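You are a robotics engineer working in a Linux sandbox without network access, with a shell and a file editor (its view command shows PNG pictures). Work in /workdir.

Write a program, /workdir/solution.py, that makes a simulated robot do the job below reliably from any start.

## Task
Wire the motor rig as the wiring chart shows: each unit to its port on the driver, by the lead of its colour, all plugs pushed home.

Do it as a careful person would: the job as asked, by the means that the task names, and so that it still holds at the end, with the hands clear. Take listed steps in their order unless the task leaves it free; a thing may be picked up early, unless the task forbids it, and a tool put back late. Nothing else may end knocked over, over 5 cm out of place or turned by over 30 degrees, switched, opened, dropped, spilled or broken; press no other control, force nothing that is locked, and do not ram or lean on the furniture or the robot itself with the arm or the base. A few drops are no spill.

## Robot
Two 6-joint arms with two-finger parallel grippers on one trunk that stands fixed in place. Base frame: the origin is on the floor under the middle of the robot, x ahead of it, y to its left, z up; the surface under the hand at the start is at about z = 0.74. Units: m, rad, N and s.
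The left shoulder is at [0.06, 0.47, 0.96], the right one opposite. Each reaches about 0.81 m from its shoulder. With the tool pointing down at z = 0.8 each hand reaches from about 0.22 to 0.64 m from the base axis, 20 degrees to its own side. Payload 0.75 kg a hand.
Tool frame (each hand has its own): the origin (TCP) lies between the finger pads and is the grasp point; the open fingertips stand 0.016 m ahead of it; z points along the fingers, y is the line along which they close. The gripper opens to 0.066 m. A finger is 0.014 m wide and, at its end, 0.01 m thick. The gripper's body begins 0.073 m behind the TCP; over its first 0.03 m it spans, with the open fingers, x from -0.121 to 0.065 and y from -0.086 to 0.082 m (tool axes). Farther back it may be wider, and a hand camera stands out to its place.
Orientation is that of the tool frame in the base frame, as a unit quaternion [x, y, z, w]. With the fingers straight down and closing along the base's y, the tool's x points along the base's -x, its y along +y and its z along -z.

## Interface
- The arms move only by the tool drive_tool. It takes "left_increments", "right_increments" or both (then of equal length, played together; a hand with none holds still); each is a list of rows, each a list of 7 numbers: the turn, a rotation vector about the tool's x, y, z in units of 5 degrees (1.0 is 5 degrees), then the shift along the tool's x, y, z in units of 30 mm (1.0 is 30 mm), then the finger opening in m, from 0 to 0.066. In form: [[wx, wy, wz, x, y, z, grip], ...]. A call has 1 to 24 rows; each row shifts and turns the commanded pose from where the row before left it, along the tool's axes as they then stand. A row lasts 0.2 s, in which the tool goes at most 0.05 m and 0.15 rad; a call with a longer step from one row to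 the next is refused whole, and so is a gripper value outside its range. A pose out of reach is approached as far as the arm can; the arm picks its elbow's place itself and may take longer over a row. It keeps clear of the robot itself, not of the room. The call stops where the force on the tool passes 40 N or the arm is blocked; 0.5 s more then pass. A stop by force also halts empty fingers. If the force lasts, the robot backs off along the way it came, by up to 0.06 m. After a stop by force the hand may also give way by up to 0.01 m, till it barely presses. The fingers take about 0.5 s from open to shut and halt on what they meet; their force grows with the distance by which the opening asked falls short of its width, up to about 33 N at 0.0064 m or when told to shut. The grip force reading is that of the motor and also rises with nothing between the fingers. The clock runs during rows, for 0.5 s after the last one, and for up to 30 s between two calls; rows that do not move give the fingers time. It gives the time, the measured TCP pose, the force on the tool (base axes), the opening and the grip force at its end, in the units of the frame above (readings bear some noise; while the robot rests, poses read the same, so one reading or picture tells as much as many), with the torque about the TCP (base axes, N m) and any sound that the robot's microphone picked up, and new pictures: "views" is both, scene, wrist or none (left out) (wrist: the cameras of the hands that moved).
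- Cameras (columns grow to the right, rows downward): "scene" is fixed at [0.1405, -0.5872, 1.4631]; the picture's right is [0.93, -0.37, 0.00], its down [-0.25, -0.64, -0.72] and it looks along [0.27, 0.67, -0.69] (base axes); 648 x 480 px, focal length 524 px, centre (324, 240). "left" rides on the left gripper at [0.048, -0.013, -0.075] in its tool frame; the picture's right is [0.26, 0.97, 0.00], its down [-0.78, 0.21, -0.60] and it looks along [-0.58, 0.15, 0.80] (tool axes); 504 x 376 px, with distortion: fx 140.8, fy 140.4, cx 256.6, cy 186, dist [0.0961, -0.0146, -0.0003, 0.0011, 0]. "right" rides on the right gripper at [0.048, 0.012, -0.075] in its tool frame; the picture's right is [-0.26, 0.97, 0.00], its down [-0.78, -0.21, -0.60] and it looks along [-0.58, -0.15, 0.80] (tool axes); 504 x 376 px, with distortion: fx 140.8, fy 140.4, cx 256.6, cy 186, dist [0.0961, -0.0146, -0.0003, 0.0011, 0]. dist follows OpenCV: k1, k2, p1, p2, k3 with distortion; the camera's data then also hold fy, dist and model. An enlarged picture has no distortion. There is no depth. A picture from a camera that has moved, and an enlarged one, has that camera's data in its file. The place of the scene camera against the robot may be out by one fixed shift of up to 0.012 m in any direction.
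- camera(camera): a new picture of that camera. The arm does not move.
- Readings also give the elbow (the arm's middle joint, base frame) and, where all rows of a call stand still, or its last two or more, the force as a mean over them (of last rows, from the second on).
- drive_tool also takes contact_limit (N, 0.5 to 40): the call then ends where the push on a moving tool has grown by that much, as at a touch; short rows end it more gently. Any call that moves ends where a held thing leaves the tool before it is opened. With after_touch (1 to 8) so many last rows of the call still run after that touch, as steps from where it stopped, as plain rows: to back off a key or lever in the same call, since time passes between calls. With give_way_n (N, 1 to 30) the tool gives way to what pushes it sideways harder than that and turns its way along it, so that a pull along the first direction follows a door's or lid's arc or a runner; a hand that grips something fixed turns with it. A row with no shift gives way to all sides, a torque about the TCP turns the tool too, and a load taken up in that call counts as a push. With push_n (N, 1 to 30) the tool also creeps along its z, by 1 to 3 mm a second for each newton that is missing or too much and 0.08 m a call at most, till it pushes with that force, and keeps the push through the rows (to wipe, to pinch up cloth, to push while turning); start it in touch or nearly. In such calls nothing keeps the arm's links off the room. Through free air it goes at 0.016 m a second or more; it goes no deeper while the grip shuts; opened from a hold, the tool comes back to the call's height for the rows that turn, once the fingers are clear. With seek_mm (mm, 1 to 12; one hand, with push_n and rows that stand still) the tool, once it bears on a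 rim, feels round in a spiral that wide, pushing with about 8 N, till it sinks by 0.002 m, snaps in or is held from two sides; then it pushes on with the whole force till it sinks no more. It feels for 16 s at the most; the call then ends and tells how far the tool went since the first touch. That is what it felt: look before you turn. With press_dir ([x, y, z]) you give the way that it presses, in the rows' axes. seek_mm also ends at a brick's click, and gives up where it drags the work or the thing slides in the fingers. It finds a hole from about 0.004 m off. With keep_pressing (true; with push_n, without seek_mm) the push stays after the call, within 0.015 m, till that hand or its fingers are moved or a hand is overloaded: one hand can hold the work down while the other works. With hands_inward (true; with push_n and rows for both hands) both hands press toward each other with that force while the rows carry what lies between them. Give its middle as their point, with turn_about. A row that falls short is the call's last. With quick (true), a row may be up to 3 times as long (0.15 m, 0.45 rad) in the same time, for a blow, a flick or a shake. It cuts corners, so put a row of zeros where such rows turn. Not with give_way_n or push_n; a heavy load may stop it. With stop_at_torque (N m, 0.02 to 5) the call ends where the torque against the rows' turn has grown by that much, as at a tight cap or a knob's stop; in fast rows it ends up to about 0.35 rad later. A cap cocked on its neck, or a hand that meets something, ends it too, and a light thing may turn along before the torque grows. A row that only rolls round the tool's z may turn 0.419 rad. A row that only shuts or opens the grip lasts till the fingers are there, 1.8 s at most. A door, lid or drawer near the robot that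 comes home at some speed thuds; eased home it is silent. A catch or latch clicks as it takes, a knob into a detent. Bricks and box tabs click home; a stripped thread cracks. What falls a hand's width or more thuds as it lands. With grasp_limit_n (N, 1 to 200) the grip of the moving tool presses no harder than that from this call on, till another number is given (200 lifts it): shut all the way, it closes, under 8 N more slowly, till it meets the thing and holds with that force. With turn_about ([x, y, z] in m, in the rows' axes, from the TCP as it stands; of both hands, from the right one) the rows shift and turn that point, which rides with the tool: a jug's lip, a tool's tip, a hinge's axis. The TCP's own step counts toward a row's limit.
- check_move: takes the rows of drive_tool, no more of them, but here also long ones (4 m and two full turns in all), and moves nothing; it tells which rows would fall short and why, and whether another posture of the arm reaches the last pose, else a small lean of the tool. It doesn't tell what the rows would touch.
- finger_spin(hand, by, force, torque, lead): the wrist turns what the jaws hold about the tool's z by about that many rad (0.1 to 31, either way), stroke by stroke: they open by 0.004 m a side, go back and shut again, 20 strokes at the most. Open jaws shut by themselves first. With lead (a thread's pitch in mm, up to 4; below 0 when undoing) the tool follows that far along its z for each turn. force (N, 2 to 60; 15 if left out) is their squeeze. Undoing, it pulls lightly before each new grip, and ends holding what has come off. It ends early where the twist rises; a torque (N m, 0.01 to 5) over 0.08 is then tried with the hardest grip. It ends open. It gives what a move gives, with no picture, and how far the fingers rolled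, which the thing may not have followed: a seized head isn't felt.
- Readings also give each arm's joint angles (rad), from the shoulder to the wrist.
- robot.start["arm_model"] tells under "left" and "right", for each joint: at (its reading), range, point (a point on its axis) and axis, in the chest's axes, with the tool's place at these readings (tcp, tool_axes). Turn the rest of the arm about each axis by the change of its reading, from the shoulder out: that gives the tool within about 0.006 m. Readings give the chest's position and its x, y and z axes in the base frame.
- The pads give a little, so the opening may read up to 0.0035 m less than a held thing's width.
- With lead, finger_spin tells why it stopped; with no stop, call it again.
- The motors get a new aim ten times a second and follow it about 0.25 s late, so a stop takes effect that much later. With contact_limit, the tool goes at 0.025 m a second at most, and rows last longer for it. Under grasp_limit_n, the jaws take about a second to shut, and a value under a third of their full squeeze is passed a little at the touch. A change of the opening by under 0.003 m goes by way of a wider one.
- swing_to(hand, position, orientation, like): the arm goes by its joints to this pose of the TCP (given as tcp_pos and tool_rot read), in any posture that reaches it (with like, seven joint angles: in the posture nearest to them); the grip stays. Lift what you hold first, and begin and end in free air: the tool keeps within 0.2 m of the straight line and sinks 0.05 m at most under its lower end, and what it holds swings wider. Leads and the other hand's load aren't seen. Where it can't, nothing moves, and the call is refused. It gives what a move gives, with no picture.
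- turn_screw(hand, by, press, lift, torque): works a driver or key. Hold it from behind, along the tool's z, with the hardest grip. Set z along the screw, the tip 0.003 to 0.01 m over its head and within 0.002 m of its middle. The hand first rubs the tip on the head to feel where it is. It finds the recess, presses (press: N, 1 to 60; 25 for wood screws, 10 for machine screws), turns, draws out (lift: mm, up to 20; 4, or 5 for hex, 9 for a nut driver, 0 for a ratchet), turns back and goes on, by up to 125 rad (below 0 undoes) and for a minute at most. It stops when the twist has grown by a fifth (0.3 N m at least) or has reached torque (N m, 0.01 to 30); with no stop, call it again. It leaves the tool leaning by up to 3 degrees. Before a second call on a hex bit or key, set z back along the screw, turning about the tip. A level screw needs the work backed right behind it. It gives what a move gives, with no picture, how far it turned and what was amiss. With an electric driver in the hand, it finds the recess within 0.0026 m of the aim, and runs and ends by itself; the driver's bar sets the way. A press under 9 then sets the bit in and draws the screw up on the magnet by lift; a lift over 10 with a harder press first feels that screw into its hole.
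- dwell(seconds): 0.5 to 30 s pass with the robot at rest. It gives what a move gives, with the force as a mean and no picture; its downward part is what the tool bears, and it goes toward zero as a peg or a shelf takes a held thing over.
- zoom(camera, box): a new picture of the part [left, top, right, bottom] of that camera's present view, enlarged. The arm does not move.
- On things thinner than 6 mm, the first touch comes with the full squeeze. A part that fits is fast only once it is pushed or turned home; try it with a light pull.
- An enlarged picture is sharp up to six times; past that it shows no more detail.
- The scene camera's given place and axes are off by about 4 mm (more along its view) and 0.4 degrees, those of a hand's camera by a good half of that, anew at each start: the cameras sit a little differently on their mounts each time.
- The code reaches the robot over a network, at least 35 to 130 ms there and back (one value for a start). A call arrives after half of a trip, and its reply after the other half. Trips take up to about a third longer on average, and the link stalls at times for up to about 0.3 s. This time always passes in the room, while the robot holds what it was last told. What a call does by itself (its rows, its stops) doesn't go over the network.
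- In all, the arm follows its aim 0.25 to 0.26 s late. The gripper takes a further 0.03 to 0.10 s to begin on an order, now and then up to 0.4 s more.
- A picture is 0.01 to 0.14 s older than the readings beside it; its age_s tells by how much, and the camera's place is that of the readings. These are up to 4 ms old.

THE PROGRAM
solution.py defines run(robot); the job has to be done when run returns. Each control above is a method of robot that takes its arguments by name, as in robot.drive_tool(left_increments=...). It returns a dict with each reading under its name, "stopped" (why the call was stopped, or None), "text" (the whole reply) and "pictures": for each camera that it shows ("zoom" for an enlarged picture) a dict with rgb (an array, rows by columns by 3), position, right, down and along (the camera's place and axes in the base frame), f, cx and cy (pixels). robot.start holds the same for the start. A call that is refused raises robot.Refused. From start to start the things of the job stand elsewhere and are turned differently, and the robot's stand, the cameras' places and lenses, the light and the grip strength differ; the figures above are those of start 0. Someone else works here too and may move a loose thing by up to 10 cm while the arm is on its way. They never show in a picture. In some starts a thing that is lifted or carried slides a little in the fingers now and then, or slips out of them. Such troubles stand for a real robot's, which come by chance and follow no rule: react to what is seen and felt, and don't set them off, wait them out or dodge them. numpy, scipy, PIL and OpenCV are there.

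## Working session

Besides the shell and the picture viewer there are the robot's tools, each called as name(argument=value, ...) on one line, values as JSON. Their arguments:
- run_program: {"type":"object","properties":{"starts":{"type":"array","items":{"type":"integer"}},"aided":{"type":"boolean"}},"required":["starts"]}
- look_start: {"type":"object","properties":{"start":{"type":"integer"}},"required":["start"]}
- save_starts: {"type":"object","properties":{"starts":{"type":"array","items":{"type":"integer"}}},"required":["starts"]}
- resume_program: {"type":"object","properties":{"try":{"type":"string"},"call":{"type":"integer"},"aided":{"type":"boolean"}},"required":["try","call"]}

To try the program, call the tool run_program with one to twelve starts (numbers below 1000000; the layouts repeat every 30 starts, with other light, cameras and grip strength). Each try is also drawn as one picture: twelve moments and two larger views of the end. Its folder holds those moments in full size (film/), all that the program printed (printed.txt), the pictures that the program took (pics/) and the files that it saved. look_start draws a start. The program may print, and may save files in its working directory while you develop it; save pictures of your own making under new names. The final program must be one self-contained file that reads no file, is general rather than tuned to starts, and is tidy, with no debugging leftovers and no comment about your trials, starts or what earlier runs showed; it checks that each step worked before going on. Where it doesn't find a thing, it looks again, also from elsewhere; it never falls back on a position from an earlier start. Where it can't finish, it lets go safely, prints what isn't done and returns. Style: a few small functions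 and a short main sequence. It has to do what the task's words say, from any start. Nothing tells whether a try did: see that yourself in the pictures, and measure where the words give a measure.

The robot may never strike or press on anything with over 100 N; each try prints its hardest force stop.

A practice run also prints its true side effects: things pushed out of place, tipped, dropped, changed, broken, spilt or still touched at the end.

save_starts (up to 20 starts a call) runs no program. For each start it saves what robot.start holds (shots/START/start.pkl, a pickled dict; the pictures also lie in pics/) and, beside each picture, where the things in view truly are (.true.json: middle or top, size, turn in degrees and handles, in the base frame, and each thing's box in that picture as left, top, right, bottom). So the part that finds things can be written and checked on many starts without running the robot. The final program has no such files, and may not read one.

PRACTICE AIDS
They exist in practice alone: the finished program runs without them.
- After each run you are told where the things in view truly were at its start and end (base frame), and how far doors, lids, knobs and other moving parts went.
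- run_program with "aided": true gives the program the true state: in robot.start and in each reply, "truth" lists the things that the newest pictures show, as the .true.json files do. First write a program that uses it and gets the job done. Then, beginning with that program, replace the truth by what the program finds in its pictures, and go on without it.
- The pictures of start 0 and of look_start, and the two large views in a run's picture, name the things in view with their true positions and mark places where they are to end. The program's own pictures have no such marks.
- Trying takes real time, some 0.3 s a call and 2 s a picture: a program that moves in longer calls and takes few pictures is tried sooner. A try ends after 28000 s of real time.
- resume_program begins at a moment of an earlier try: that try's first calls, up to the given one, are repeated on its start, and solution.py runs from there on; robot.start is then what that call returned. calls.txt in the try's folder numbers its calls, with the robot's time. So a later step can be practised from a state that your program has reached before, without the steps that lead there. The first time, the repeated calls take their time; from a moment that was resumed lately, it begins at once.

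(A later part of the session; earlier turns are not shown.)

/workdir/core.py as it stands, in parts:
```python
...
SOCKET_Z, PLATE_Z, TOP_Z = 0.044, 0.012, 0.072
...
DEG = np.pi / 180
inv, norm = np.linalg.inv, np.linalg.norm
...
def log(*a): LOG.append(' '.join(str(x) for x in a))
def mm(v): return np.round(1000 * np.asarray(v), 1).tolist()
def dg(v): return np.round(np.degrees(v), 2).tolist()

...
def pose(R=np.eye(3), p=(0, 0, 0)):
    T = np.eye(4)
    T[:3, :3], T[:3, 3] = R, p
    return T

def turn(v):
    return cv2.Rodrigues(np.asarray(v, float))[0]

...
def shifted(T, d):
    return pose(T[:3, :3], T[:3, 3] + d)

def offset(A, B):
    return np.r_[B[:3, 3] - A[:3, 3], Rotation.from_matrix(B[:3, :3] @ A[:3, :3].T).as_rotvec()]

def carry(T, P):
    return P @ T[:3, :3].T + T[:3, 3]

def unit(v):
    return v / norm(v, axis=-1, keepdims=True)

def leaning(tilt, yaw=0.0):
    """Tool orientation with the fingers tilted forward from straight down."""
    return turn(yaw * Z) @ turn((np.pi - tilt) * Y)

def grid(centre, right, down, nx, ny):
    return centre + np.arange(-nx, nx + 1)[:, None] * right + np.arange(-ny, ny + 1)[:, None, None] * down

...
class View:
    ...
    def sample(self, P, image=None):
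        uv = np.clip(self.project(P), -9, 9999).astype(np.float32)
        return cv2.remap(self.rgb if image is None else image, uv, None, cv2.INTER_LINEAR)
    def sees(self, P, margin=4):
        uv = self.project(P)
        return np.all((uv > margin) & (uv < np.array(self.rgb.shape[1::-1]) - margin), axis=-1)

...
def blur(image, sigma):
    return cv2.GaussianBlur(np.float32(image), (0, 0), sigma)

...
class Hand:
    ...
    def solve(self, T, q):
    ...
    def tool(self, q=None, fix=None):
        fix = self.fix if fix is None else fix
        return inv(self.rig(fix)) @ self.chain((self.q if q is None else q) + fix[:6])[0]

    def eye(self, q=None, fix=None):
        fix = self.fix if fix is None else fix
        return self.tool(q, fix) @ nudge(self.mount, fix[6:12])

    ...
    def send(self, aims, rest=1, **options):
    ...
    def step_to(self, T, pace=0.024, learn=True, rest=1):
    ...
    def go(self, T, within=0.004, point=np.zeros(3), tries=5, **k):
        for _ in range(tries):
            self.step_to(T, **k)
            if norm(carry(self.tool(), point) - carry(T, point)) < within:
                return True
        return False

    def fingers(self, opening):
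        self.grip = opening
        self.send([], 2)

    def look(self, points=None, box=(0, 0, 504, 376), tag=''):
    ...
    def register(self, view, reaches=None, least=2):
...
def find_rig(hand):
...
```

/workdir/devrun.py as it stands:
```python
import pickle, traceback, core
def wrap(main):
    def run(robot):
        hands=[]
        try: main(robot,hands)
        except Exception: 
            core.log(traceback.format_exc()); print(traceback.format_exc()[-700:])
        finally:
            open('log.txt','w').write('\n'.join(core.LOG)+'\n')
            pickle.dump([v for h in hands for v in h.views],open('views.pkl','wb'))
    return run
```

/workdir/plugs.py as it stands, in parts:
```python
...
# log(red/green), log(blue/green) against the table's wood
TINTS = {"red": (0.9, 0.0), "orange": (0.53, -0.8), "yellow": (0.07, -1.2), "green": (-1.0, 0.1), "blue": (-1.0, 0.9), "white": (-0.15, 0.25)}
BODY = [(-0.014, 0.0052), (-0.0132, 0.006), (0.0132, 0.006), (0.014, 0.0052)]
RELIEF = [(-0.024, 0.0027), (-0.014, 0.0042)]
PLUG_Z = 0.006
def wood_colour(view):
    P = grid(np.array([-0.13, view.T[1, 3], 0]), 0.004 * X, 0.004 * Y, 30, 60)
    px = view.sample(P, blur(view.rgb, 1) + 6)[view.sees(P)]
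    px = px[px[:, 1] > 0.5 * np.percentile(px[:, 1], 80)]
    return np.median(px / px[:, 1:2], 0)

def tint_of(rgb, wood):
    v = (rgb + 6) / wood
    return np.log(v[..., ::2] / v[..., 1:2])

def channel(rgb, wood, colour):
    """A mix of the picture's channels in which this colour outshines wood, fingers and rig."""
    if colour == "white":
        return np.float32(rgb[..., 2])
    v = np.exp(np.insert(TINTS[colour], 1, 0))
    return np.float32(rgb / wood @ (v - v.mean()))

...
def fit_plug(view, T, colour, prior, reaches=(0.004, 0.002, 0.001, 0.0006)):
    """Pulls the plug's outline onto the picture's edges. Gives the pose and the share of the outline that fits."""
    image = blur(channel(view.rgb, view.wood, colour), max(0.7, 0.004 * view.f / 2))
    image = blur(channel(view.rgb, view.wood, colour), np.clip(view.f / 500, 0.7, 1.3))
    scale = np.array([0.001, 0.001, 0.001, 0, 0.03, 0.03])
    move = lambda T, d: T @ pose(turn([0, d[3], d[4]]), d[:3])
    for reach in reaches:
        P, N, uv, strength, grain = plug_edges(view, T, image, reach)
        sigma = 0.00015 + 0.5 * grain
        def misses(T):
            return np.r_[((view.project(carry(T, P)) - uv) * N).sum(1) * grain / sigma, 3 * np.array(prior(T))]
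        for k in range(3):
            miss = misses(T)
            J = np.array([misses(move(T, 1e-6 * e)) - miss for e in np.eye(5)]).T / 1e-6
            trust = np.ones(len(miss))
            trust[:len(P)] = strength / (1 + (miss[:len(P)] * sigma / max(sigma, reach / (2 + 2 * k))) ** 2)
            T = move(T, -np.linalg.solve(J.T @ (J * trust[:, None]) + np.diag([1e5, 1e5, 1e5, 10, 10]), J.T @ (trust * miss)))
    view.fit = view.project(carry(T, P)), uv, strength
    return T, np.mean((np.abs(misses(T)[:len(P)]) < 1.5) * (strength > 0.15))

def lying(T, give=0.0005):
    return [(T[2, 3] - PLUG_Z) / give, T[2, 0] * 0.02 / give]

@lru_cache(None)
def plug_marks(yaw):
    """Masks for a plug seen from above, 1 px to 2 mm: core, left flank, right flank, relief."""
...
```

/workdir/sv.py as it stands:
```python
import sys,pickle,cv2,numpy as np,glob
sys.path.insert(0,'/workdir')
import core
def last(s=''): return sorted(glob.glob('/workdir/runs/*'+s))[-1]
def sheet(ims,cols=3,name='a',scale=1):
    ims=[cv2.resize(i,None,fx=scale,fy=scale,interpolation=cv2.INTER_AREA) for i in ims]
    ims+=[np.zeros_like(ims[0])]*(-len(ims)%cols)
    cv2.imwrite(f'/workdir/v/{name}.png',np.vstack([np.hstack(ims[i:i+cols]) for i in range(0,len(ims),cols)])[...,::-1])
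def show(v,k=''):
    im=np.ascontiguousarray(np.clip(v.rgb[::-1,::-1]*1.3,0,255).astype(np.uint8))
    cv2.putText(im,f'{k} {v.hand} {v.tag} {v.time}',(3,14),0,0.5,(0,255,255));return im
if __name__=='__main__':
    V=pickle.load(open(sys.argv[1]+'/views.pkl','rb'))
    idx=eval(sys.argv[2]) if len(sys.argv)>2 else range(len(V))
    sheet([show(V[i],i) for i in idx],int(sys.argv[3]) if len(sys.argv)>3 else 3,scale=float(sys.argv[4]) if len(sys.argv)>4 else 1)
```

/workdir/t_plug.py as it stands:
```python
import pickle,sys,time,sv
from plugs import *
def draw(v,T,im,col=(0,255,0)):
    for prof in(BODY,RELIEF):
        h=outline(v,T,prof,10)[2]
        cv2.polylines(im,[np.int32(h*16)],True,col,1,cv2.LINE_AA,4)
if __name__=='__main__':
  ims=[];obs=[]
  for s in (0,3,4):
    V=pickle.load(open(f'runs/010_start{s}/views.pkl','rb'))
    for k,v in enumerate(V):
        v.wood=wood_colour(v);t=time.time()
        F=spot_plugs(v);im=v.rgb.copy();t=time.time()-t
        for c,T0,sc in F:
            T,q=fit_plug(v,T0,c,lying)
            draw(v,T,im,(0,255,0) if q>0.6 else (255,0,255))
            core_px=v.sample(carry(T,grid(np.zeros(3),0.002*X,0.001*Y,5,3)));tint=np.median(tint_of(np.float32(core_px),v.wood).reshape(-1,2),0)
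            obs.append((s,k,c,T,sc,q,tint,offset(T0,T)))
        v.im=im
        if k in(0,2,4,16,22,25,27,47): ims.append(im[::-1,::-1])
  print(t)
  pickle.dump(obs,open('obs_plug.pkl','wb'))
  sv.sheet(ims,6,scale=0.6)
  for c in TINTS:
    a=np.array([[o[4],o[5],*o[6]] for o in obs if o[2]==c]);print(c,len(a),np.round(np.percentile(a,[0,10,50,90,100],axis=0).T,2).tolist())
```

View /workdir/v/a.png

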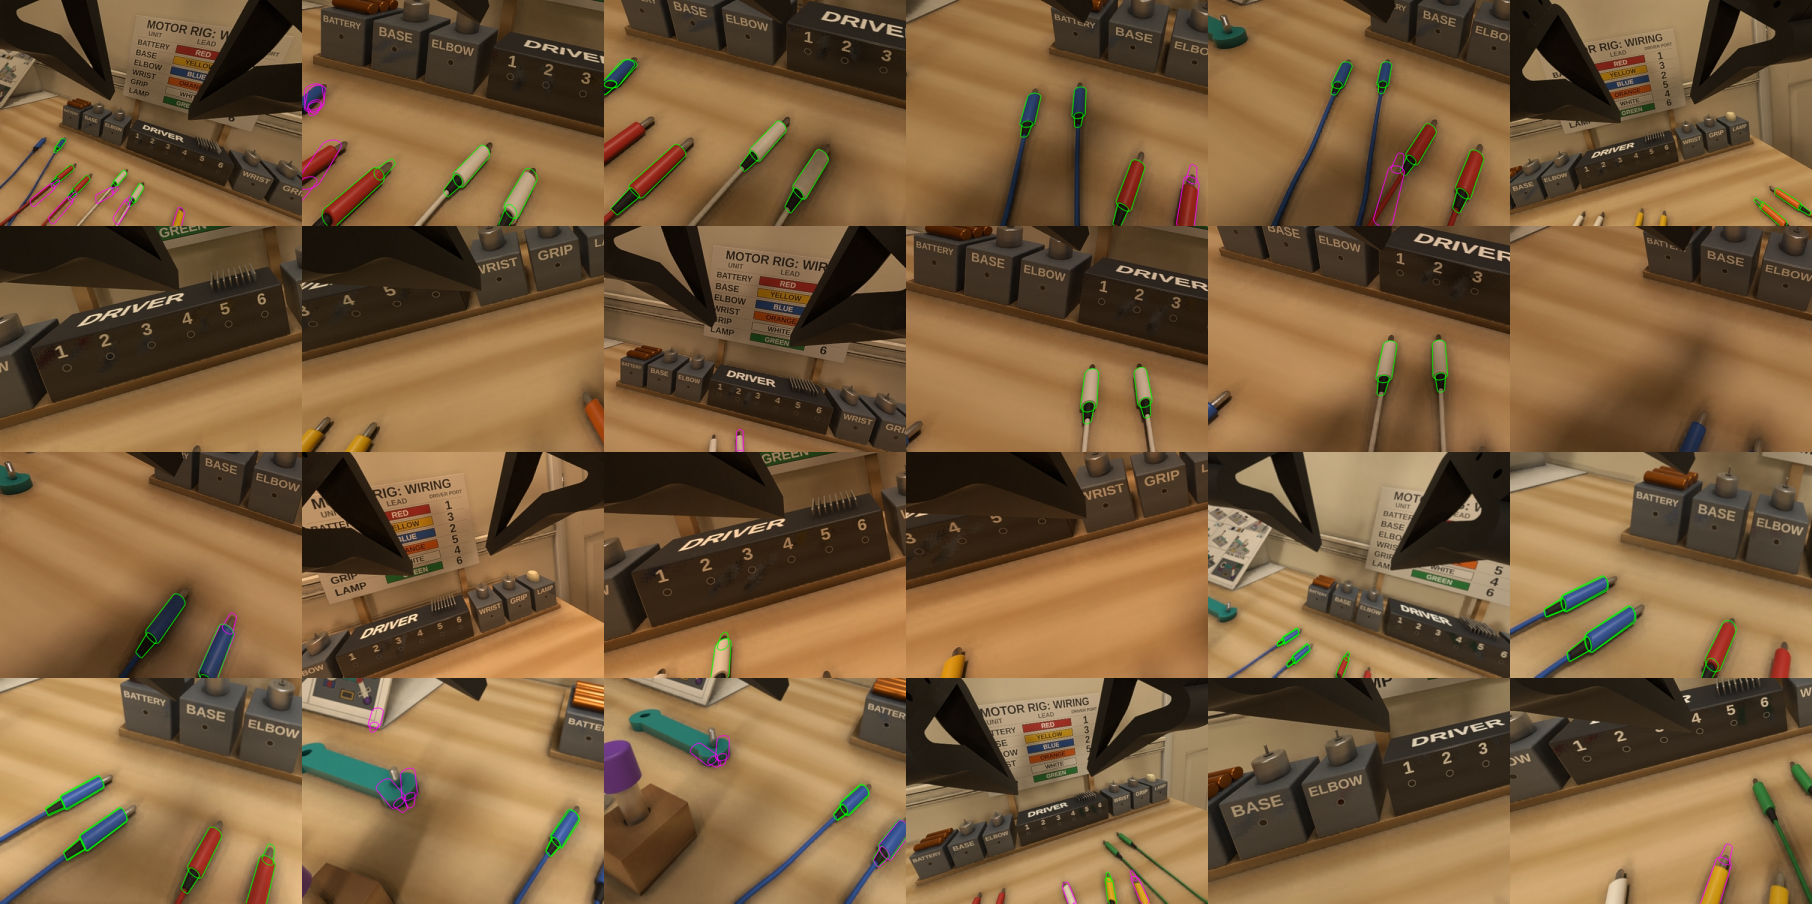

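```bash
cd /workdir && python3 - <<'EOF'
s=open('plugs.py').read()
s=s.replace('''TINTS = {"red": (0.9, 0.0), "orange": (0.53, -0.8), "yellow": (0.07, -1.2), "green": (-1.0, 0.1), "blue": (-1.0, 0.9), "white": (-0.15, 0.25)}''',
'''TINTS = {"red": (0.88, 0.13), "orange": (0.53, -0.68), "yellow": (0.04, -1.15), "green": (-0.85, -0.25), "blue": (-0.58, 0.87), "white": (-0.14, 0.25)}''')
s=s[:s.index('@lru_cache(None)\ndef plug_marks')]
s=s.replace('''    image = blur(channel(view.rgb, view.wood, colour), max(0.7, 0.004 * view.f / 2))\n''','')
s=s.replace('''    scale = np.array([0.001, 0.001, 0.001, 0, 0.03, 0.03])\n''','')
s=s.replace('''    return np.median(px / px[:, 1:2], 0)''','''    return np.median(px / px[:, 1:2], 0), np.median(px[:, 1])''')
s+='''def colour_map(view, colour):
    """How well each pixel bears a lead's colour, from 0 to 1."""
    rgb, model = blur(view.rgb, 0.7), np.array(TINTS[colour])
    miss = (tint_of(rgb, view.wood) - model) @ [[model[0], -model[1]], [model[1], model[0]]] / (model @ model)
    spread = (0.6, 0.5) if colour == "white" else (0.5, 0.3)
    m = np.clip(2.5 - 2 * norm(miss / spread, axis=-1), 0, 1)
    return np.float32(m * np.clip(rgb[..., 1] / view.level * 5 - 2.5, 0, 1) if colour == "white" else m)

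def probes(along, across):
    return np.array([[s, t, 0] for s in along for t in across]) * 0.001

def spot_plugs(view, colour):
    """The plugs of a colour that lie on the table in this view: (pose, quality), best first."""
    m, bright = colour_map(view, colour), np.float32(view.rgb.max(2))
    P = grid(np.array([-0.17, view.T[1, 3], PLUG_Z]), 0.002 * Y, 0.002 * X, 150, 84)
    near = norm(P - view.T[:3, 3], axis=-1) < 3 * view.T[2, 3]
    C = P[near & (cv2.blur(view.sample(P, m), (5, 5)) > 0.6)][:3000]
    if not len(C):
        return []
    turns = np.array([turn(a * Z) for a in np.arange(0, 360, 10) * DEG])
    def read(points, image):
        Q = C[:, None, None] + np.einsum("aij,pj->api", turns, points)
        return view.sample(Q.reshape(len(C), -1, 3), image).reshape(Q.shape[:3])
    halves = np.minimum(*(read(probes(s, (-4, -1.5, 1.5, 4)), m).mean(2) for s in ((-11, -7, -3), (3, 7, 11))))
    around = read(np.r_[probes((-10, -3, 3, 10), (-10, 10)), probes((21,), (-3, 0, 3))], m).mean(2)
    dark = np.clip(2.6 - 4 * read(probes((-20, -22), (0,)), bright).mean(2) / (1 + read(probes((-8, 0, 8), (0,)), bright).mean(2)), 0, 1)
    cable = read(probes((-30,), (-3, -1.5, 0, 1.5, 3)), m).max(2)
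    score = halves * (0.5 + 0.3 * dark + 0.2 * cable) - 0.5 * around
    score *= view.sees(C[:, None, None] + np.einsum("aij,pj->api", turns, probes((-26, 18), (0,)))).all(2)
    found = []
    for _ in range(5):
        k, a = np.unravel_index(score.argmax(), score.shape)
        if score[k, a] < 0.45:
            break
        T, share = fit_plug(view, pose(turns[a], C[k]), colour, lying)
        found.append((T, share, score[k, a]))
        Q = np.abs((C - C[k]) @ turns[a])
        score[(Q[:, 0] < 0.02) & (Q[:, 1] < 0.008)] = 0
    return found
'''
open('plugs.py','w').write(s)
s=open('t_plug.py').read()
s=s.replace('v.wood=wood_colour(v)','v.wood,v.level=wood_colour(v)').replace('F=spot_plugs(v);','F=[(c,*f) for c in TINTS for f in spot_plugs(v,c)];').replace('for c,T0,sc in F:','for c,T,q,sc in F:').replace('            T,q=fit_plug(v,T0,c,lying)\n','').replace(',offset(T0,T)','')
open('t_plug.py','w').write(s)
EOF
python3 t_plug.py
```

```text
0.22998929023742676
red 23 [[0.45, 0.51, 0.98, 1.0, 1.0], [0.29, 0.59, 0.96, 0.99, 1.0], [0.8, 0.84, 0.92, 0.94, 0.94], [0.08, 0.14, 0.16, 0.18, 0.19]]
orange 4 [[0.54, 0.55, 0.62, 0.79, 0.84], [0.9, 0.9, 0.94, 0.99, 1.0], [0.46, 0.47, 0.48, 0.53, 0.55], [-0.71, -0.63, -0.42, -0.39, -0.39]]
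yellow 10 [[0.61, 0.82, 0.92, 1.0, 1.0], [0.53, 0.6, 0.92, 0.97, 0.99], [0.03, 0.03, 0.04, 0.04, 0.04], [-1.34, -1.27, -1.14, -1.05, -1.03]]
green 25 [[0.45, 0.48, 1.0, 1.0, 1.0], [0.37, 0.5, 0.74, 0.96, 0.99], [-1.0, -0.96, -0.92, -0.86, -0.83], [-0.34, -0.34, -0.3, -0.25, -0.21]]
blue 39 [[0.47, 0.78, 1.0, 1.0, 1.0], [0.44, 0.7, 0.92, 0.99, 1.0], [-0.68, -0.66, -0.58, -0.52, -0.47], [0.82, 0.84, 0.88, 0.93, 0.94]]
white 85 [[0.45, 0.51, 0.79, 1.0, 1.0], [0.14, 0.23, 0.78, 0.97, 1.0], [-0.17, -0.15, -0.13, -0.1, -0.07], [0.12, 0.18, 0.23, 0.26, 0.28]]
```

View /workdir/v/a.png

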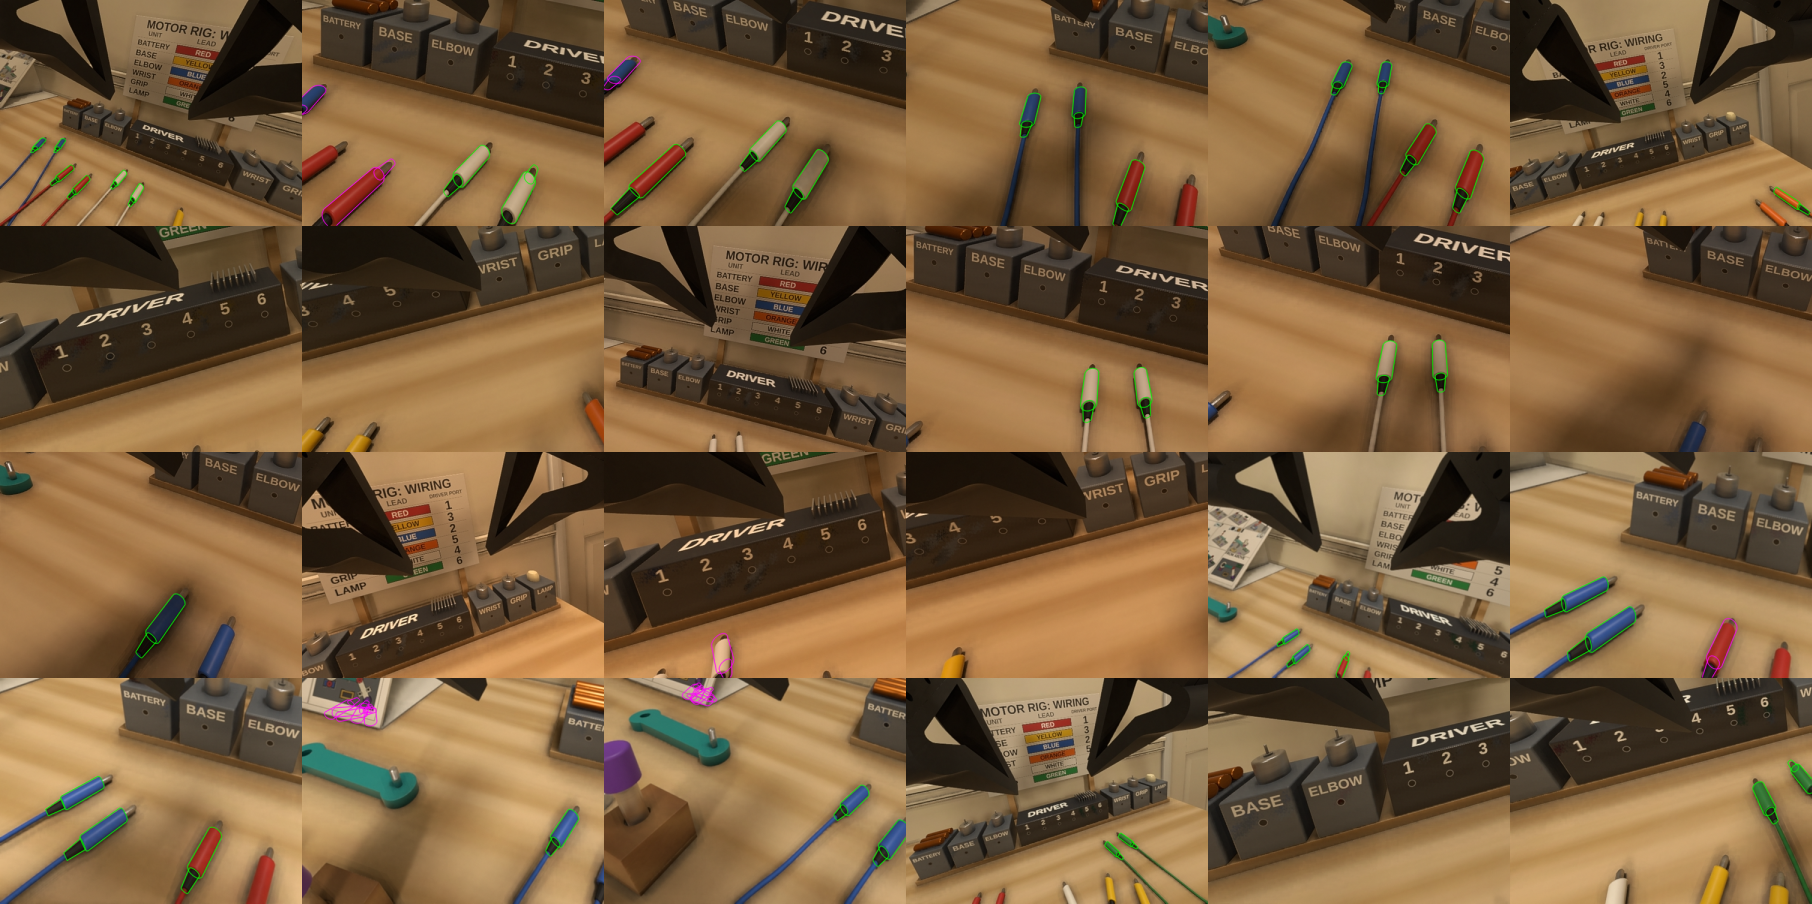

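```bash
cd /workdir && cat > t_shape.py <<'EOF'
import pickle,plugs
from plugs import *
from scipy.optimize import minimize
obs=pickle.load(open('obs_plug.pkl','rb'))
VV={s:pickle.load(open(f'runs/010_start{s}/views.pkl','rb')) for s in(0,3,4)}
D=[]
for s,k,c,T,sc,q,tint in obs:
    v=VV[s][k]
    if sc>0.9 and q>0.85 and norm(T[:3,3]-v.T[:3,3])/v.f<0.00065 and v.tag!='rig':
        v.wood,v.level=wood_colour(v);D.append((s,v,c,T,blur(channel(v.rgb,v.wood,c),0.7)))
print(len(D))
def shape(p):
    R,h,b,r0,r1,l=p*1e-3
    return [(-h,R-b),(-h+b,R),(h-b,R),(h,R-b)],[(-h-l,r1),(-h,r0)]
def cost(p):
    plugs.BODY,plugs.RELIEF=shape(p);e=[]
    for s,v,c,T,im in D:
        T,q=fit_plug(v,T,c,lambda T:lying(T,0.0001),(0.001,0.0007))
        a,b,w=v.fit;e.append(np.mean(np.minimum(norm(a-b,axis=1),1.2)**2*w)/w.mean())
    return np.mean(e)
p=np.array([6,14,0.8,4.2,2.7,10.])
for it in range(3):
  for i,d in enumerate([0.1,0.3,0.3,0.2,0.3,1]):
    if i==5: continue
    e=np.eye(6)[i]*d;a,b,c=cost(p-e),cost(p),cost(p+e)
    p=p+e*np.clip(0.5*(a-c)/max(a-2*b+c,1e-6),-2,2)
  print(p.round(2),b)
cost(p)
G={}
for s,v,c,T,im in D:
    T,q=fit_plug(v,T,c,lambda T:lying(T,0.0001),(0.001,0.0007))
    Tf,q=fit_plug(v,T,c,lambda T:[],(0.001,0.0007,0.0007))
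    G.setdefault((s,c,round(T[1,3]/0.02)),[]).append([*mm(T[:2,3]),np.degrees(np.arctan2(T[1,0],T[0,0])),1000*Tf[2,3],np.degrees(Tf[2,0])])
for k,a in G.items(): print(k,len(a),np.mean(a,0).round(1),np.std(a,0).round(2))
EOF
time python3 t_shape.py
```

```text
29
[ 5.8  14.32  0.85  3.8   2.1  10.  ] 0.20462903873322752
[ 5.78 14.19  0.41  3.83  1.97 10.  ] 0.17774884580513284
[ 5.76 14.05  0.36  3.77  2.57 10.  ] 0.16227762348331037
(0, 'white', 5) 4 [-70.4 102.7 -16.3   6.7  -1.4] [0.08 0.12 0.1  1.06 1.59]
(0, 'white', 3) 1 [-82.6  60.5 -16.2   8.3  -1.4] [0. 0. 0. 0. 0.]
(0, 'blue', 14) 4 [-5.370e+01  2.778e+02  2.720e+01  5.100e+00  1.000e-01] [0.1  0.15 0.36 3.45 1.26]
(0, 'blue', 16) 2 [-73.6 316.9  27.3   7.3  -0.6] [0.1  0.1  0.02 2.36 1.01]
(0, 'red', 8) 2 [-109.   162.9   -7.9    6.4   -0.2] [0.05 0.05 0.01 0.01 0.37]
(0, 'red', 10) 1 [-104.   206.3   -6.9    4.1    1.3] [0. 0. 0. 0. 0.]
(3, 'white', 2) 4 [-50.2  38.2  18.7   5.5   0.5] [0.07 0.05 0.1  2.61 1.43]
(3, 'white', 4) 2 [-64.4  79.8  18.9   5.6   0.1] [0.   0.   0.02 2.26 1.43]
(3, 'blue', 11) 1 [-132.7  216.1   -5.4    9.2   -1.5] [0. 0. 0. 0. 0.]
(4, 'blue', 14) 3 [-93.1 280.1 -25.3   3.3  -0.3] [0.   0.12 0.11 1.54 0.95]
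(4, 'red', 10) 1 [-86.2 201.2 -10.2   3.8   1.8] [0. 0. 0. 0. 0.]
(4, 'blue', 16) 2 [-74.4 319.6 -25.    2.1   1.8] [0.05 0.   0.41 3.83 1.46]
(4, 'green', -6) 2 [ -66.2 -116.4   10.4    4.2    0.7] [0.05 0.05 0.22 0.68 0.24]
real	0m15.095s
user	0m14.916s
sys	0m0.340s
```

```bash
cd /workdir && python3 - <<'EOF'
s=open('plugs.py').read()
s=s.replace('BODY = [(-0.014, 0.0052), (-0.0132, 0.006), (0.0132, 0.006), (0.014, 0.0052)]','BODY = [(-0.014, 0.0054), (-0.0135, 0.0058), (0.0135, 0.0058), (0.014, 0.0054)]')
s=s.replace('RELIEF = [(-0.024, 0.0027), (-0.014, 0.0042)]','RELIEF = [(-0.024, 0.0026), (-0.014, 0.0038)]')
s=s.replace('"orange": (0.53, -0.68)','"orange": (0.51, -0.58)').replace('"green": (-0.85, -0.25)','"green": (-0.9, -0.28)')
s=s.replace('''    score *= view.sees(C[:, None, None] + np.einsum("aij,pj->api", turns, probes((-26, 18), (0,)))).all(2)\n''','')
s=s.replace('''        T, share = fit_plug(view, pose(turns[a], C[k]), colour, lying)
        found.append((T, share, score[k, a]))
''','''        T, share = fit_plug(view, pose(turns[a], C[k]), colour, lying)
        if view.sees(carry(T, probes((-24, 24), (0,)))).all():
            found.append((T, share, score[k, a]))
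''')
open('plugs.py','w').write(s)
EOF
cat > solution.py <<'EOF'
import sys; sys.path.insert(0,'/workdir')
from plugs import *
from devrun import wrap
TILT=25*DEG
def yaw_of(T): return np.arctan2(T[1,0],T[0,0])
def desc(T): return mm(T[:3,3]),dg(yaw_of(T)),dg(np.arcsin(T[2,0]))
def truth(H,name):
    r=H.robot.camera(camera='scene')
    tr=r['truth'];tr=tr['things'] if isinstance(tr,dict) else tr
    log('   truth',[(mm(np.array(t['centre'])-[0.52,0.02,0.74]),t['yaw'],t['tilt']) for t in tr if t['name']==name+' plug'])
@wrap
def run(robot,hands):
    H=Hand(robot,'right');hands+=[H]
    find_rig(H)
    H.go(pose(leaning(45*DEG),[-0.12,-0.1,0.16]),0.01,rest=3)
    for b in((70,20,290,184),(220,20,440,184)): H.register(H.look(box=b,tag='cal'))
    H.grip=0.028
    H.go(pose(leaning(TILT),[-0.12,-0.24,0.13]),0.01,rest=3)
    v=H.look(box=(100,10,404,240),tag='survey');H.register(v);wood=v.wood,v.level=wood_colour(v)
    F=spot_plugs(v,'orange');log([(desc(f[0]),f[1:]) for f in F])
    T=max(F,key=lambda f:f[0][1,3])[0]
    def grasp(T,h):
        R=leaning(TILT,yaw_of(T));G=pose(R,np.r_[T[:2,3],0]-R@[0,0,0.013])
        G[2,3]=h-(R@[0.007,0,0.016])[2];return G
    H.go(grasp(T,0.03),0.002,rest=3)
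    v=H.look(carry(T,probes((-40,40),(-30,30))),tag='hover');v.wood,v.level=wood
    T,q=fit_plug(v,T,'orange',lying);log('hover',desc(T),q)
    H.step_to(grasp(T,0.012),pace=0.01);H.step_to(grasp(T,-0.0015),pace=0.005,learn=False,rest=2)
    log('down',mm(carry(H.tool(),np.array([0.007,0,0.016]))))
    H.fingers(0);log('shut',H.opening)
    BOX=(200,75,310,185)
    def inhand(tag,G):
        v=H.look(box=BOX,tag=tag);v.wood,v.level=wood
        T,q=fit_plug(v,v.tool@G,'orange',lambda T:[(T[:3,3]-(v.tool@G)[:3,3])@unit(T[:3,3]-v.T[:3,3])/0.005]);G2=inv(v.tool)@T
        log(tag,'free',desc(T),round(q,2),'in tool',mm(G2[:3,3]),np.round(G2[:3,0],3),'tip',mm(carry(T,0.024*X)));v.plug=T
        return v,G2
    v,G2=inhand('shut',inv(H.tool())@T)
    T,q=fit_plug(v,T,'orange',lambda T:lying(T,0.0002));G=inv(v.tool)@T
    log('lying',desc(T),q,mm(G[:3,3]),np.round(G[:3,0],3));truth(H,'orange')
    H.step_to(shifted(H.tool(),0.06*Z));inhand('up',G);truth(H,'orange')
    S=np.array([0,-0.17,SOCKET_Z])
    def at(gap,dz=0):
        R=leaning(TILT);a=R@G[:3,0];ax=np.cross(a,X);R=turn(ax)@R
        return pose(R,S+[-gap,0,dz]-R@carry(G,0.024*X))
    H.go(at(0.03,0.035),0.003,rest=3)
    for b in((90,60,260,188),(240,60,410,188)): H.register(H.look(box=b,tag='near'))
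    inhand('near',G);truth(H,'orange')
    tip=lambda:mm(carry(H.tool()@G,0.024*X)-S)
    for gap in(0.03,0.015,0.008,0.004):
        H.step_to(at(gap),pace=0.008,rest=2);log('tip',tip())
        if gap<0.02: inhand('gap%d'%(gap*1000),G)
    truth(H,'orange')
    rig=H.rig(H.fix)
    for k in range(12):
        H.send([shifted(H.aim,rig[:3,:3]@X*0.002)],2)
        log('push',k,'tip',tip(),'dir',dg((H.tool()@G)[1:3,0]),'lead',mm(H.solve(H.aim,H.q)-H.q),'F',H.force.tolist(),H.reply['right_moment'],H.reply['text'][-150:] if 'ound' in H.reply['text'] else '')
        if k%3==2: inhand('push%d'%k,G);truth(H,'orange')
    log(H.reply['text'])
EOF
```

```text
(no output)
```

run_program(starts=[0], aided=true)

```text
start 0: the program ran to its end; ended at 48 s after 52 calls; force stops 0; side effects: rig orange lead b is still touched; picture: runs/011_start0/film.png
truly, at the start (base frame, m): red lead middle [0.305, 0.22, 0.744]; red plug middle [0.416, 0.227, 0.746], turned -97.0 degrees; red plug middle [0.41, 0.183, 0.746], turned -98.0 degrees; yellow lead middle [0.313, 0.02, 0.743]; yellow plug middle [0.423, 0.003, 0.746], turned -110.0 degrees; yellow plug middle [0.408, -0.038, 0.746], turned -110.0 degrees; blue lead middle [0.359, 0.267, 0.743]; blue plug middle [0.446, 0.337, 0.746], turned -63.0 degrees; blue plug middle [0.466, 0.298, 0.746], turned -63.0 degrees; orange lead middle [0.281, -0.262, 0.743]; orange plug middle [0.381, -0.212, 0.746], turned -75.0 degrees; orange plug middle [0.392, -0.255, 0.746], turned -75.0 degrees; white lead middle [0.339, 0.133, 0.743]; white plug middle [0.449, 0.123, 0.746], turned -106.0 degrees; white plug middle [0.437, 0.081, 0.746], turned -106.0 degrees; green lead middle [0.232, -0.102, 0.742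]
truly, at the end (base frame, m): red lead middle [0.305, 0.22, 0.744]; red plug middle [0.416, 0.227, 0.746], turned -97.0 degrees; red plug middle [0.41, 0.183, 0.746], turned -98.0 degrees; yellow lead middle [0.313, 0.02, 0.743]; yellow plug middle [0.423, 0.003, 0.746], turned -110.0 degrees; yellow plug middle [0.408, -0.038, 0.746], turned -110.0 degrees; blue lead middle [0.359, 0.267, 0.743]; blue plug middle [0.446, 0.337, 0.746], turned -63.0 degrees; blue plug middle [0.466, 0.298, 0.746], turned -63.0 degrees; orange lead middle [0.403, -0.119, 0.755]; orange plug middle [0.421, -0.221, 0.746], turned -176.0 degrees; orange plug middle [0.506, -0.149, 0.784], turned -91.0 degrees; white lead middle [0.339, 0.133, 0.743]; white plug middle [0.449, 0.123, 0.746], turned -106.0 degrees; white plug middle [0.437, 0.081, 0.746], turned -106.0 degrees; green lead middle [0.232, -0.102, 0.742]
```

```bash
cd /workdir && cat runs/011_start0/log.txt | cut -c1-260; python3 sv.py runs/011_start0 "range(len(V)-12,len(V))" 4 0.8
```

```text
  step [67.6, -12.8, -97.2] left [0.9, -0.5, -1.4] [0.04, 0.18, -0.11] short [-3.3, 1.6, 1.0, 2.4, -3.4, 0.1] [1, 1, 1, -1, -1, 1] sag [-2.0, -6.0, 0.6, 1.4, -2.0, 0.1] F [0.9, 0.5, 2.7]
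  register [0, 9, 10] 19 12.0 moved tool [-28.7, -49.3, 3.3] [0.3, -0.89, 2.75] chi 1.0
rig right 0.95 [ 0.53042097  0.01539313  0.73988877 -0.00547364] [0.11, -0.07, -0.1, -1.0, -1.73, -1.04]
  step [59.6, -11.2, -84.7] left [0.5, -0.2, -0.7] [-0.45, -0.21, -0.01] short [1.1, 4.6, -3.0, -4.9, 6.0, -0.4] [-1, 1, -1, -1, -1, 1] sag [-1.3, -3.3, -1.2, -1.5, 1.6, -0.2] F [-2.9, -3.8, 1.3]
  register [5, 4, 6] 15 10.5 moved tool [-0.8, -0.4, -1.0] [0.03, -0.15, 0.11] chi 0.5
  register [6, 5, 8] 19 5.0 moved tool [-0.1, 0.1, -0.2] [-0.05, -0.09, -0.05] chi 0.5
  step [1.4, -139.9, -29.5] left [1.3, -0.2, -1.0] [-0.63, -0.01, 0.09] short [0.8, 7.6, -7.3, -7.6, 8.4, 0.8] [-1, -1, 1, 1, -1, -1] sag [-0.8, 1.3, -5.6, -6.1, 6.6, 0.3] F [2.7, 4.7, -2.3]
  register [2, 2, 4] 8 9.7 moved tool [1.9, 0.1, 0.0] [0.24, -0.08, 0.02] chi 1.3
[(([-127.9, -274.5, 5.9], 15.02, 0.09), (np.float64(0.971830985915493), np.float32(0.8129165)))]
  step [-13.8, -36.3, -83.6] left [0.9, -1.0, 2.6] [-0.04, -0.38, 0.09] short [-1.9, -7.8, 2.8, -10.9, 1.6, 5.6] [-1, 1, 1, -1, -1, 1] sag [-2.0, -3.4, -3.8, -12.1, 7.6, 3.7] F [0.3, 0.9, 1.8]
  step [0.9, -1.0, 2.6] left [0.4, 0.0, -1.2] [0.43, -0.04, -0.03] short [-3.7, 3.1, 2.3, -13.1, -11.9, 13.8] [-1, -1, 1, -1, 1, 1] sag [-4.2, -1.5, -2.5, -18.1, 1.6, 9.7] F [1.6, 0.8, -3.9]
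hover ([-128.2, -275.1, 5.9], 15.14, 0.05) 1.0
  step [0.2, -0.5, -19.2] left [0.7, -0.4, 1.2] [0.11, -0.4, -0.06] short [-0.7, -3.4, 3.3, -37.3, -1.5, 37.0] [-1, 1, 1, -1, -1, 1] sag [-4.6, -3.6, -0.4, -24.1, 0.6, 15.7] F [-0.2, 0.0, 2.7]
  step [0.7, -0.4, -12.3] left [-0.3, -1.5, -0.7] [-0.32, 0.08, -0.19] short [-0.3, 1.2, 0.7, 6.0, 5.2, -4.9] [0, 1, 0, -1, -1, 1] sag [-4.6, -3.6, -0.4, -24.1, 0.6, 15.7] F [-4.4, -2.0, 8.3]
down [-132.7, -274.8, -0.8]
shut 0.0107
shut free ([-126.6, -276.0, 5.7], 15.36, 0.73) 1.0 in tool [-0.7, 0.7, 12.4] [-0.912  0.004  0.409] tip [-103.5, -269.6, 6.0]
lying ([-127.1, -276.1, 6.0], 15.25, 0.1) 1.0 [-0.4, 0.7, 11.9] [-0.908  0.002  0.419]
   truth [([-139.0, -232.0, 6.0], -75.0, 90), ([-128.0, -276.0, 7.0], -75.0, 90)]
  step [0.0, 0.0, 60.0] left [-1.9, -1.2, -1.9] [-0.22, 0.3, -0.04] short [0.6, 1.5, 4.7, -0.7, 0.5, 1.9] [0, -1, -1, 1, 1, -1] sag [-4.6, -2.6, 2.4, -24.5, 0.9, 16.8] F [-0.3, -0.7, -4.9]
up free ([-124.8, -274.8, 67.6], 14.98, 1.06) 0.87 in tool [-0.8, 0.6, 12.5] [-0.912 -0.002  0.411] tip [-101.6, -268.6, 68.0]
   truth [([-140.0, -230.0, 6.0], -75.0, 90), ([-126.0, -275.0, 69.0], -75.0, 91)]
  step [71.5, 106.4, 11.4] left [-1.9, 4.4, 3.3] [0.22, 0.12, 0.52] short [7.0, -4.0, -6.7, 11.8, 6.5, -12.5] [1, 1, -1, 1, 1, 1] sag [-0.4, -5.0, -1.6, -18.5, 4.8, 10.8] F [-3.8, -4.6, 0.8]
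  step [-1.9, 4.4, 3.3] left [0.1, 1.7, 1.0] [0.44, 0.02, 0.11] short [0.1, -1.3, -1.7, 7.5, -4.0, -5.1] [1, -1, -1, 1, 1, -1] sag [-0.3, -5.8, -2.7, -14.0, 2.4, 7.8] F [0.6, 1.4, -2.7]
  register: too few 4
  register [2, 1, 6] 9 6.5 moved tool [0.2, 0.2, 0.2] [-0.02, -0.02, 0.06] chi 0.3
near free ([-52.3, -171.9, 78.0], -0.12, 0.75) 0.99 in tool [-0.9, 0.5, 12.7] [-0.913  0.003  0.408] tip [-28.3, -172.0, 78.3]
   truth [([-115.0, -227.0, 6.0], -144.0, 90), ([-54.0, -171.0, 79.0], -90.0, 90)]
  step [-0.1, 1.6, -34.3] left [0.5, -0.7, -0.3] [0.08, 0.1, 0.11] short [-2.9, -0.2, 1.0, 4.4, -3.0, -7.1] [0, 1, 1, -1, -1, 1] sag [-0.3, -5.9, -2.1, -11.4, 0.6, 3.5] F [-0.4, -1.0, 1.5]
tip [-30.5, 0.6, 0.3]
  step [15.5, -0.7, -0.3] left [-0.3, 0.2, -0.6] [-0.02, 0.19, -0.12] short [0.3, 2.1, -2.9, 4.6, 3.2, -1.8] [-1, 1, -1, 1, 1, -1] sag [-0.2, -4.7, -3.8, -8.6, 2.6, 2.4] F [-4.3, -3.7, 0.1]
tip [-14.7, -0.2, 0.7]
gap15 free ([-37.6, -170.5, 44.0], 0.1, 0.65) 1.0 in tool [-0.7, 0.6, 12.6] [-0.911  0.002  0.412] tip [-13.6, -170.4, 44.3]
  step [6.7, 0.2, -0.6] left [-0.1, -0.5, -0.4] [0.05, -0.22, -0.19] short [0.5, -0.6, 4.4, -8.4, -4.4, 11.7] [-1, 1, -1, 1, 1, -1] sag [0.1, -5.0, -1.1, -13.6, -0.1, 8.4] F [-4.1, -4.6, 0.8]
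tip [-8.0, 0.6, 0.3]
gap8 free ([-31.1, -169.6, 43.7], 0.11, 0.28) 1.0 in tool [-0.8, 0.6, 12.6] [-0.912  0.002  0.411] tip [-7.1, -169.6, 43.8]
  step [3.9, -0.5, -0.4] left [-0.4, 0.8, 0.6] [0.2, 0.14, 0.19] short [-0.3, -1.7, 0.1, 7.9, -1.7, -8.4] [-1, 1, -1, -1, 0, 0] sag [-0.0, -6.0, -1.1, -8.9, -0.1, 8.4] F [-3.4, -3.3, 1.9]
tip [-3.6, -0.9, -0.5]
gap4 free ([-26.5, -171.6, 43.0], -0.19, 0.65) 1.0 in tool [-0.7, 0.6, 12.6] [-0.912  0.002  0.41 ] tip [-2.5, -171.7, 43.3]
   truth [([-102.0, -238.0, 6.0], -170.0, 90), ([-28.0, -171.0, 44.0], -90.0, 90)]
push 0 tip [-1.3, -0.3, -0.7] dir [-0.05, 0.25] lead [-3.9, 12.3, -9.0, -7.1, 4.2, 1.8] F [-2.8, -3.2, 1.9] [0.0, 0.01, -0.02] 
push 1 tip [0.6, 0.6, 0.1] dir [-0.12, 0.37] lead [-4.9, 14.0, -10.1, -7.2, 7.3, -1.7] F [-5.6, -5.1, 2.4] [0.1, -0.09, 0.03] 
push 2 tip [2.0, 0.5, 0.1] dir [-0.24, 0.27] lead [-5.5, 15.1, -11.1, -9.5, 5.8, -2.4] F [-5.8, -5.1, 1.9] [0.06, -0.07, 0.04] 
push2 free ([-20.7, -169.8, 43.7], -0.21, 0.93) 1.0 in tool [-0.8, 0.6, 12.7] [-0.913  0.002  0.407] tip [3.3, -169.9, 44.1]
   truth [([-100.0, -239.0, 6.0], -172.0, 90), ([-22.0, -170.0, 45.0], -90.0, 90)]
push 3 tip [3.4, 0.7, 0.0] dir [-0.37, 0.07] lead [-5.9, 14.7, -9.3, -15.3, 2.0, 0.2] F [-10.8, -7.0, 5.3] [0.04, -0.16, -0.03] 
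push 4 tip [4.6, 0.5, -0.0] dir [-0.51, -0.06] lead [-6.9, 15.2, -9.5, -16.5, -1.9, -1.3] F [-12.4, -8.0, 5.5] [0.05, -0.14, -0.03] 
push 5 tip [5.2, 0.5, -0.1] dir [-0.52, -0.16] lead [-8.6, 17.7, -13.8, -17.7, -1.8, -2.5] F [-13.8, -8.7, 6.7] [0.06, -0.2, -0.1] 
push5 free ([-17.5, -169.5, 43.9], -0.61, 0.56) 1.0 in tool [-0.8, 0.6, 12.6] [-0.913  0.001  0.408] tip [6.5, -169.8, 44.1]
   truth [([-99.0, -240.0, 6.0], -173.0, 90), ([-19.0, -169.0, 45.0], -91.0, 90)]
push 6 tip [6.0, 0.9, -0.0] dir [-0.55, -0.26] lead [-10.9, 18.4, -14.5, -18.2, -5.5, -3.8] F [-15.6, -9.6, 6.9] [0.05, -0.2, -0.11] 
push 7 tip [8.7, 0.5, -0.4] dir [-0.55, -0.14] lead [-10.0, 17.2, -14.3, -15.2, -3.2, -5.5] F [-14.1, -7.3, 6.5] [0.03, -0.1, -0.07] 
push 8 tip [10.2, 0.7, -0.5] dir [-0.58, -0.14] lead [-11.5, 17.0, -14.4, -13.1, -5.3, -8.3] F [-16.8, -8.9, 8.3] [0.09, -0.13, -0.02] 
push8 free ([-12.7, -169.6, 43.7], -0.98, 0.97) 1.0 in tool [-0.7, 0.6, 12.5] [-0.916 -0.004  0.401] tip [11.3, -170.0, 44.1]
   truth [([-99.0, -241.0, 6.0], -176.0, 90), ([-14.0, -169.0, 45.0], -91.0, 90)]
push 9 tip [10.3, 0.8, -0.8] dir [-0.62, -0.35] lead [-13.9, 18.6, -17.3, -15.3, -8.7, -8.8] F [-20.7, -11.9, 9.8] [0.04, -0.14, -0.1] 
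push 10 tip [10.4, 0.8, -1.1] dir [-0.55, -0.69] lead [-15.5, 20.2, -19.1, -21.5, -13.7, -3.3] F [-21.9, -12.3, 11.0] [0.04, -0.12, -0.05] 
push 11 tip [10.7, 1.0, -1.7] dir [-0.64, -0.9] lead [-16.5, 22.2, -23.9, -26.0, -12.3, -4.0] F [-24.9, -12.7, 11.1] [0.06, -0.07, -0.09] 
push11 free ([-12.4, -169.3, 42.7], -1.07, 2.74) 0.99 in tool [-0.6, 0.5, 12.2] [-0.932 -0.006  0.361] tip [11.5, -169.7, 43.9]
   truth [([-99.0, -241.0, 6.0], -176.0, 90), ([-14.0, -169.0, 44.0], -91.0, 92)]
time_s: 47.9
left_tcp_pos: [0.3427, 0.2392, 1.0696]
left_tool_rot: [0.0, 1.0, 0.002, -0.005]
left_ft_force: [-0.5, -0.2, -0.5]
left_mean force: [0.45, -0.1, -0.08]
left_moment: [0.02, 0.0, 0.01]
left_opening: 0.0661
left_grasp_force: 0.1
left_joint angles: [0.682, 0.026, 0.0, 1.508, 0.005, 1.62, 0.681]
left_elbow: [0.1117, 0.4275, 1.2591]
right_tcp_pos: [0.5052, -0.1581, 0.7921]
right_tool_rot: [0.027, 0.981, -0.013, 0.191]
right_ft_force: [-24.9, -12.7, 11.1]
right_mean force: [-25.01, -13.22, 11.26]
right_moment: [0.06, -0.07, -0.09]
right_opening: 0.0107
right_grasp_force: 33.1
right_joint angles: [0.712, 0.716, 0.0, 1.459, -0.417, 0.738, 1.044]
right_elbow: [0.2442, -0.3107, 1.1462]
right joints allow a turn about the tool's z of: [1.92, -4.014]
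chest position: [-0.0003, -0.0001, 0.9601]
chest axes: [[1.0, 0.0, 0.0006], [0.0, 1.0, 0.0002], [-0.0006, -0.0002, 1.0]]
```

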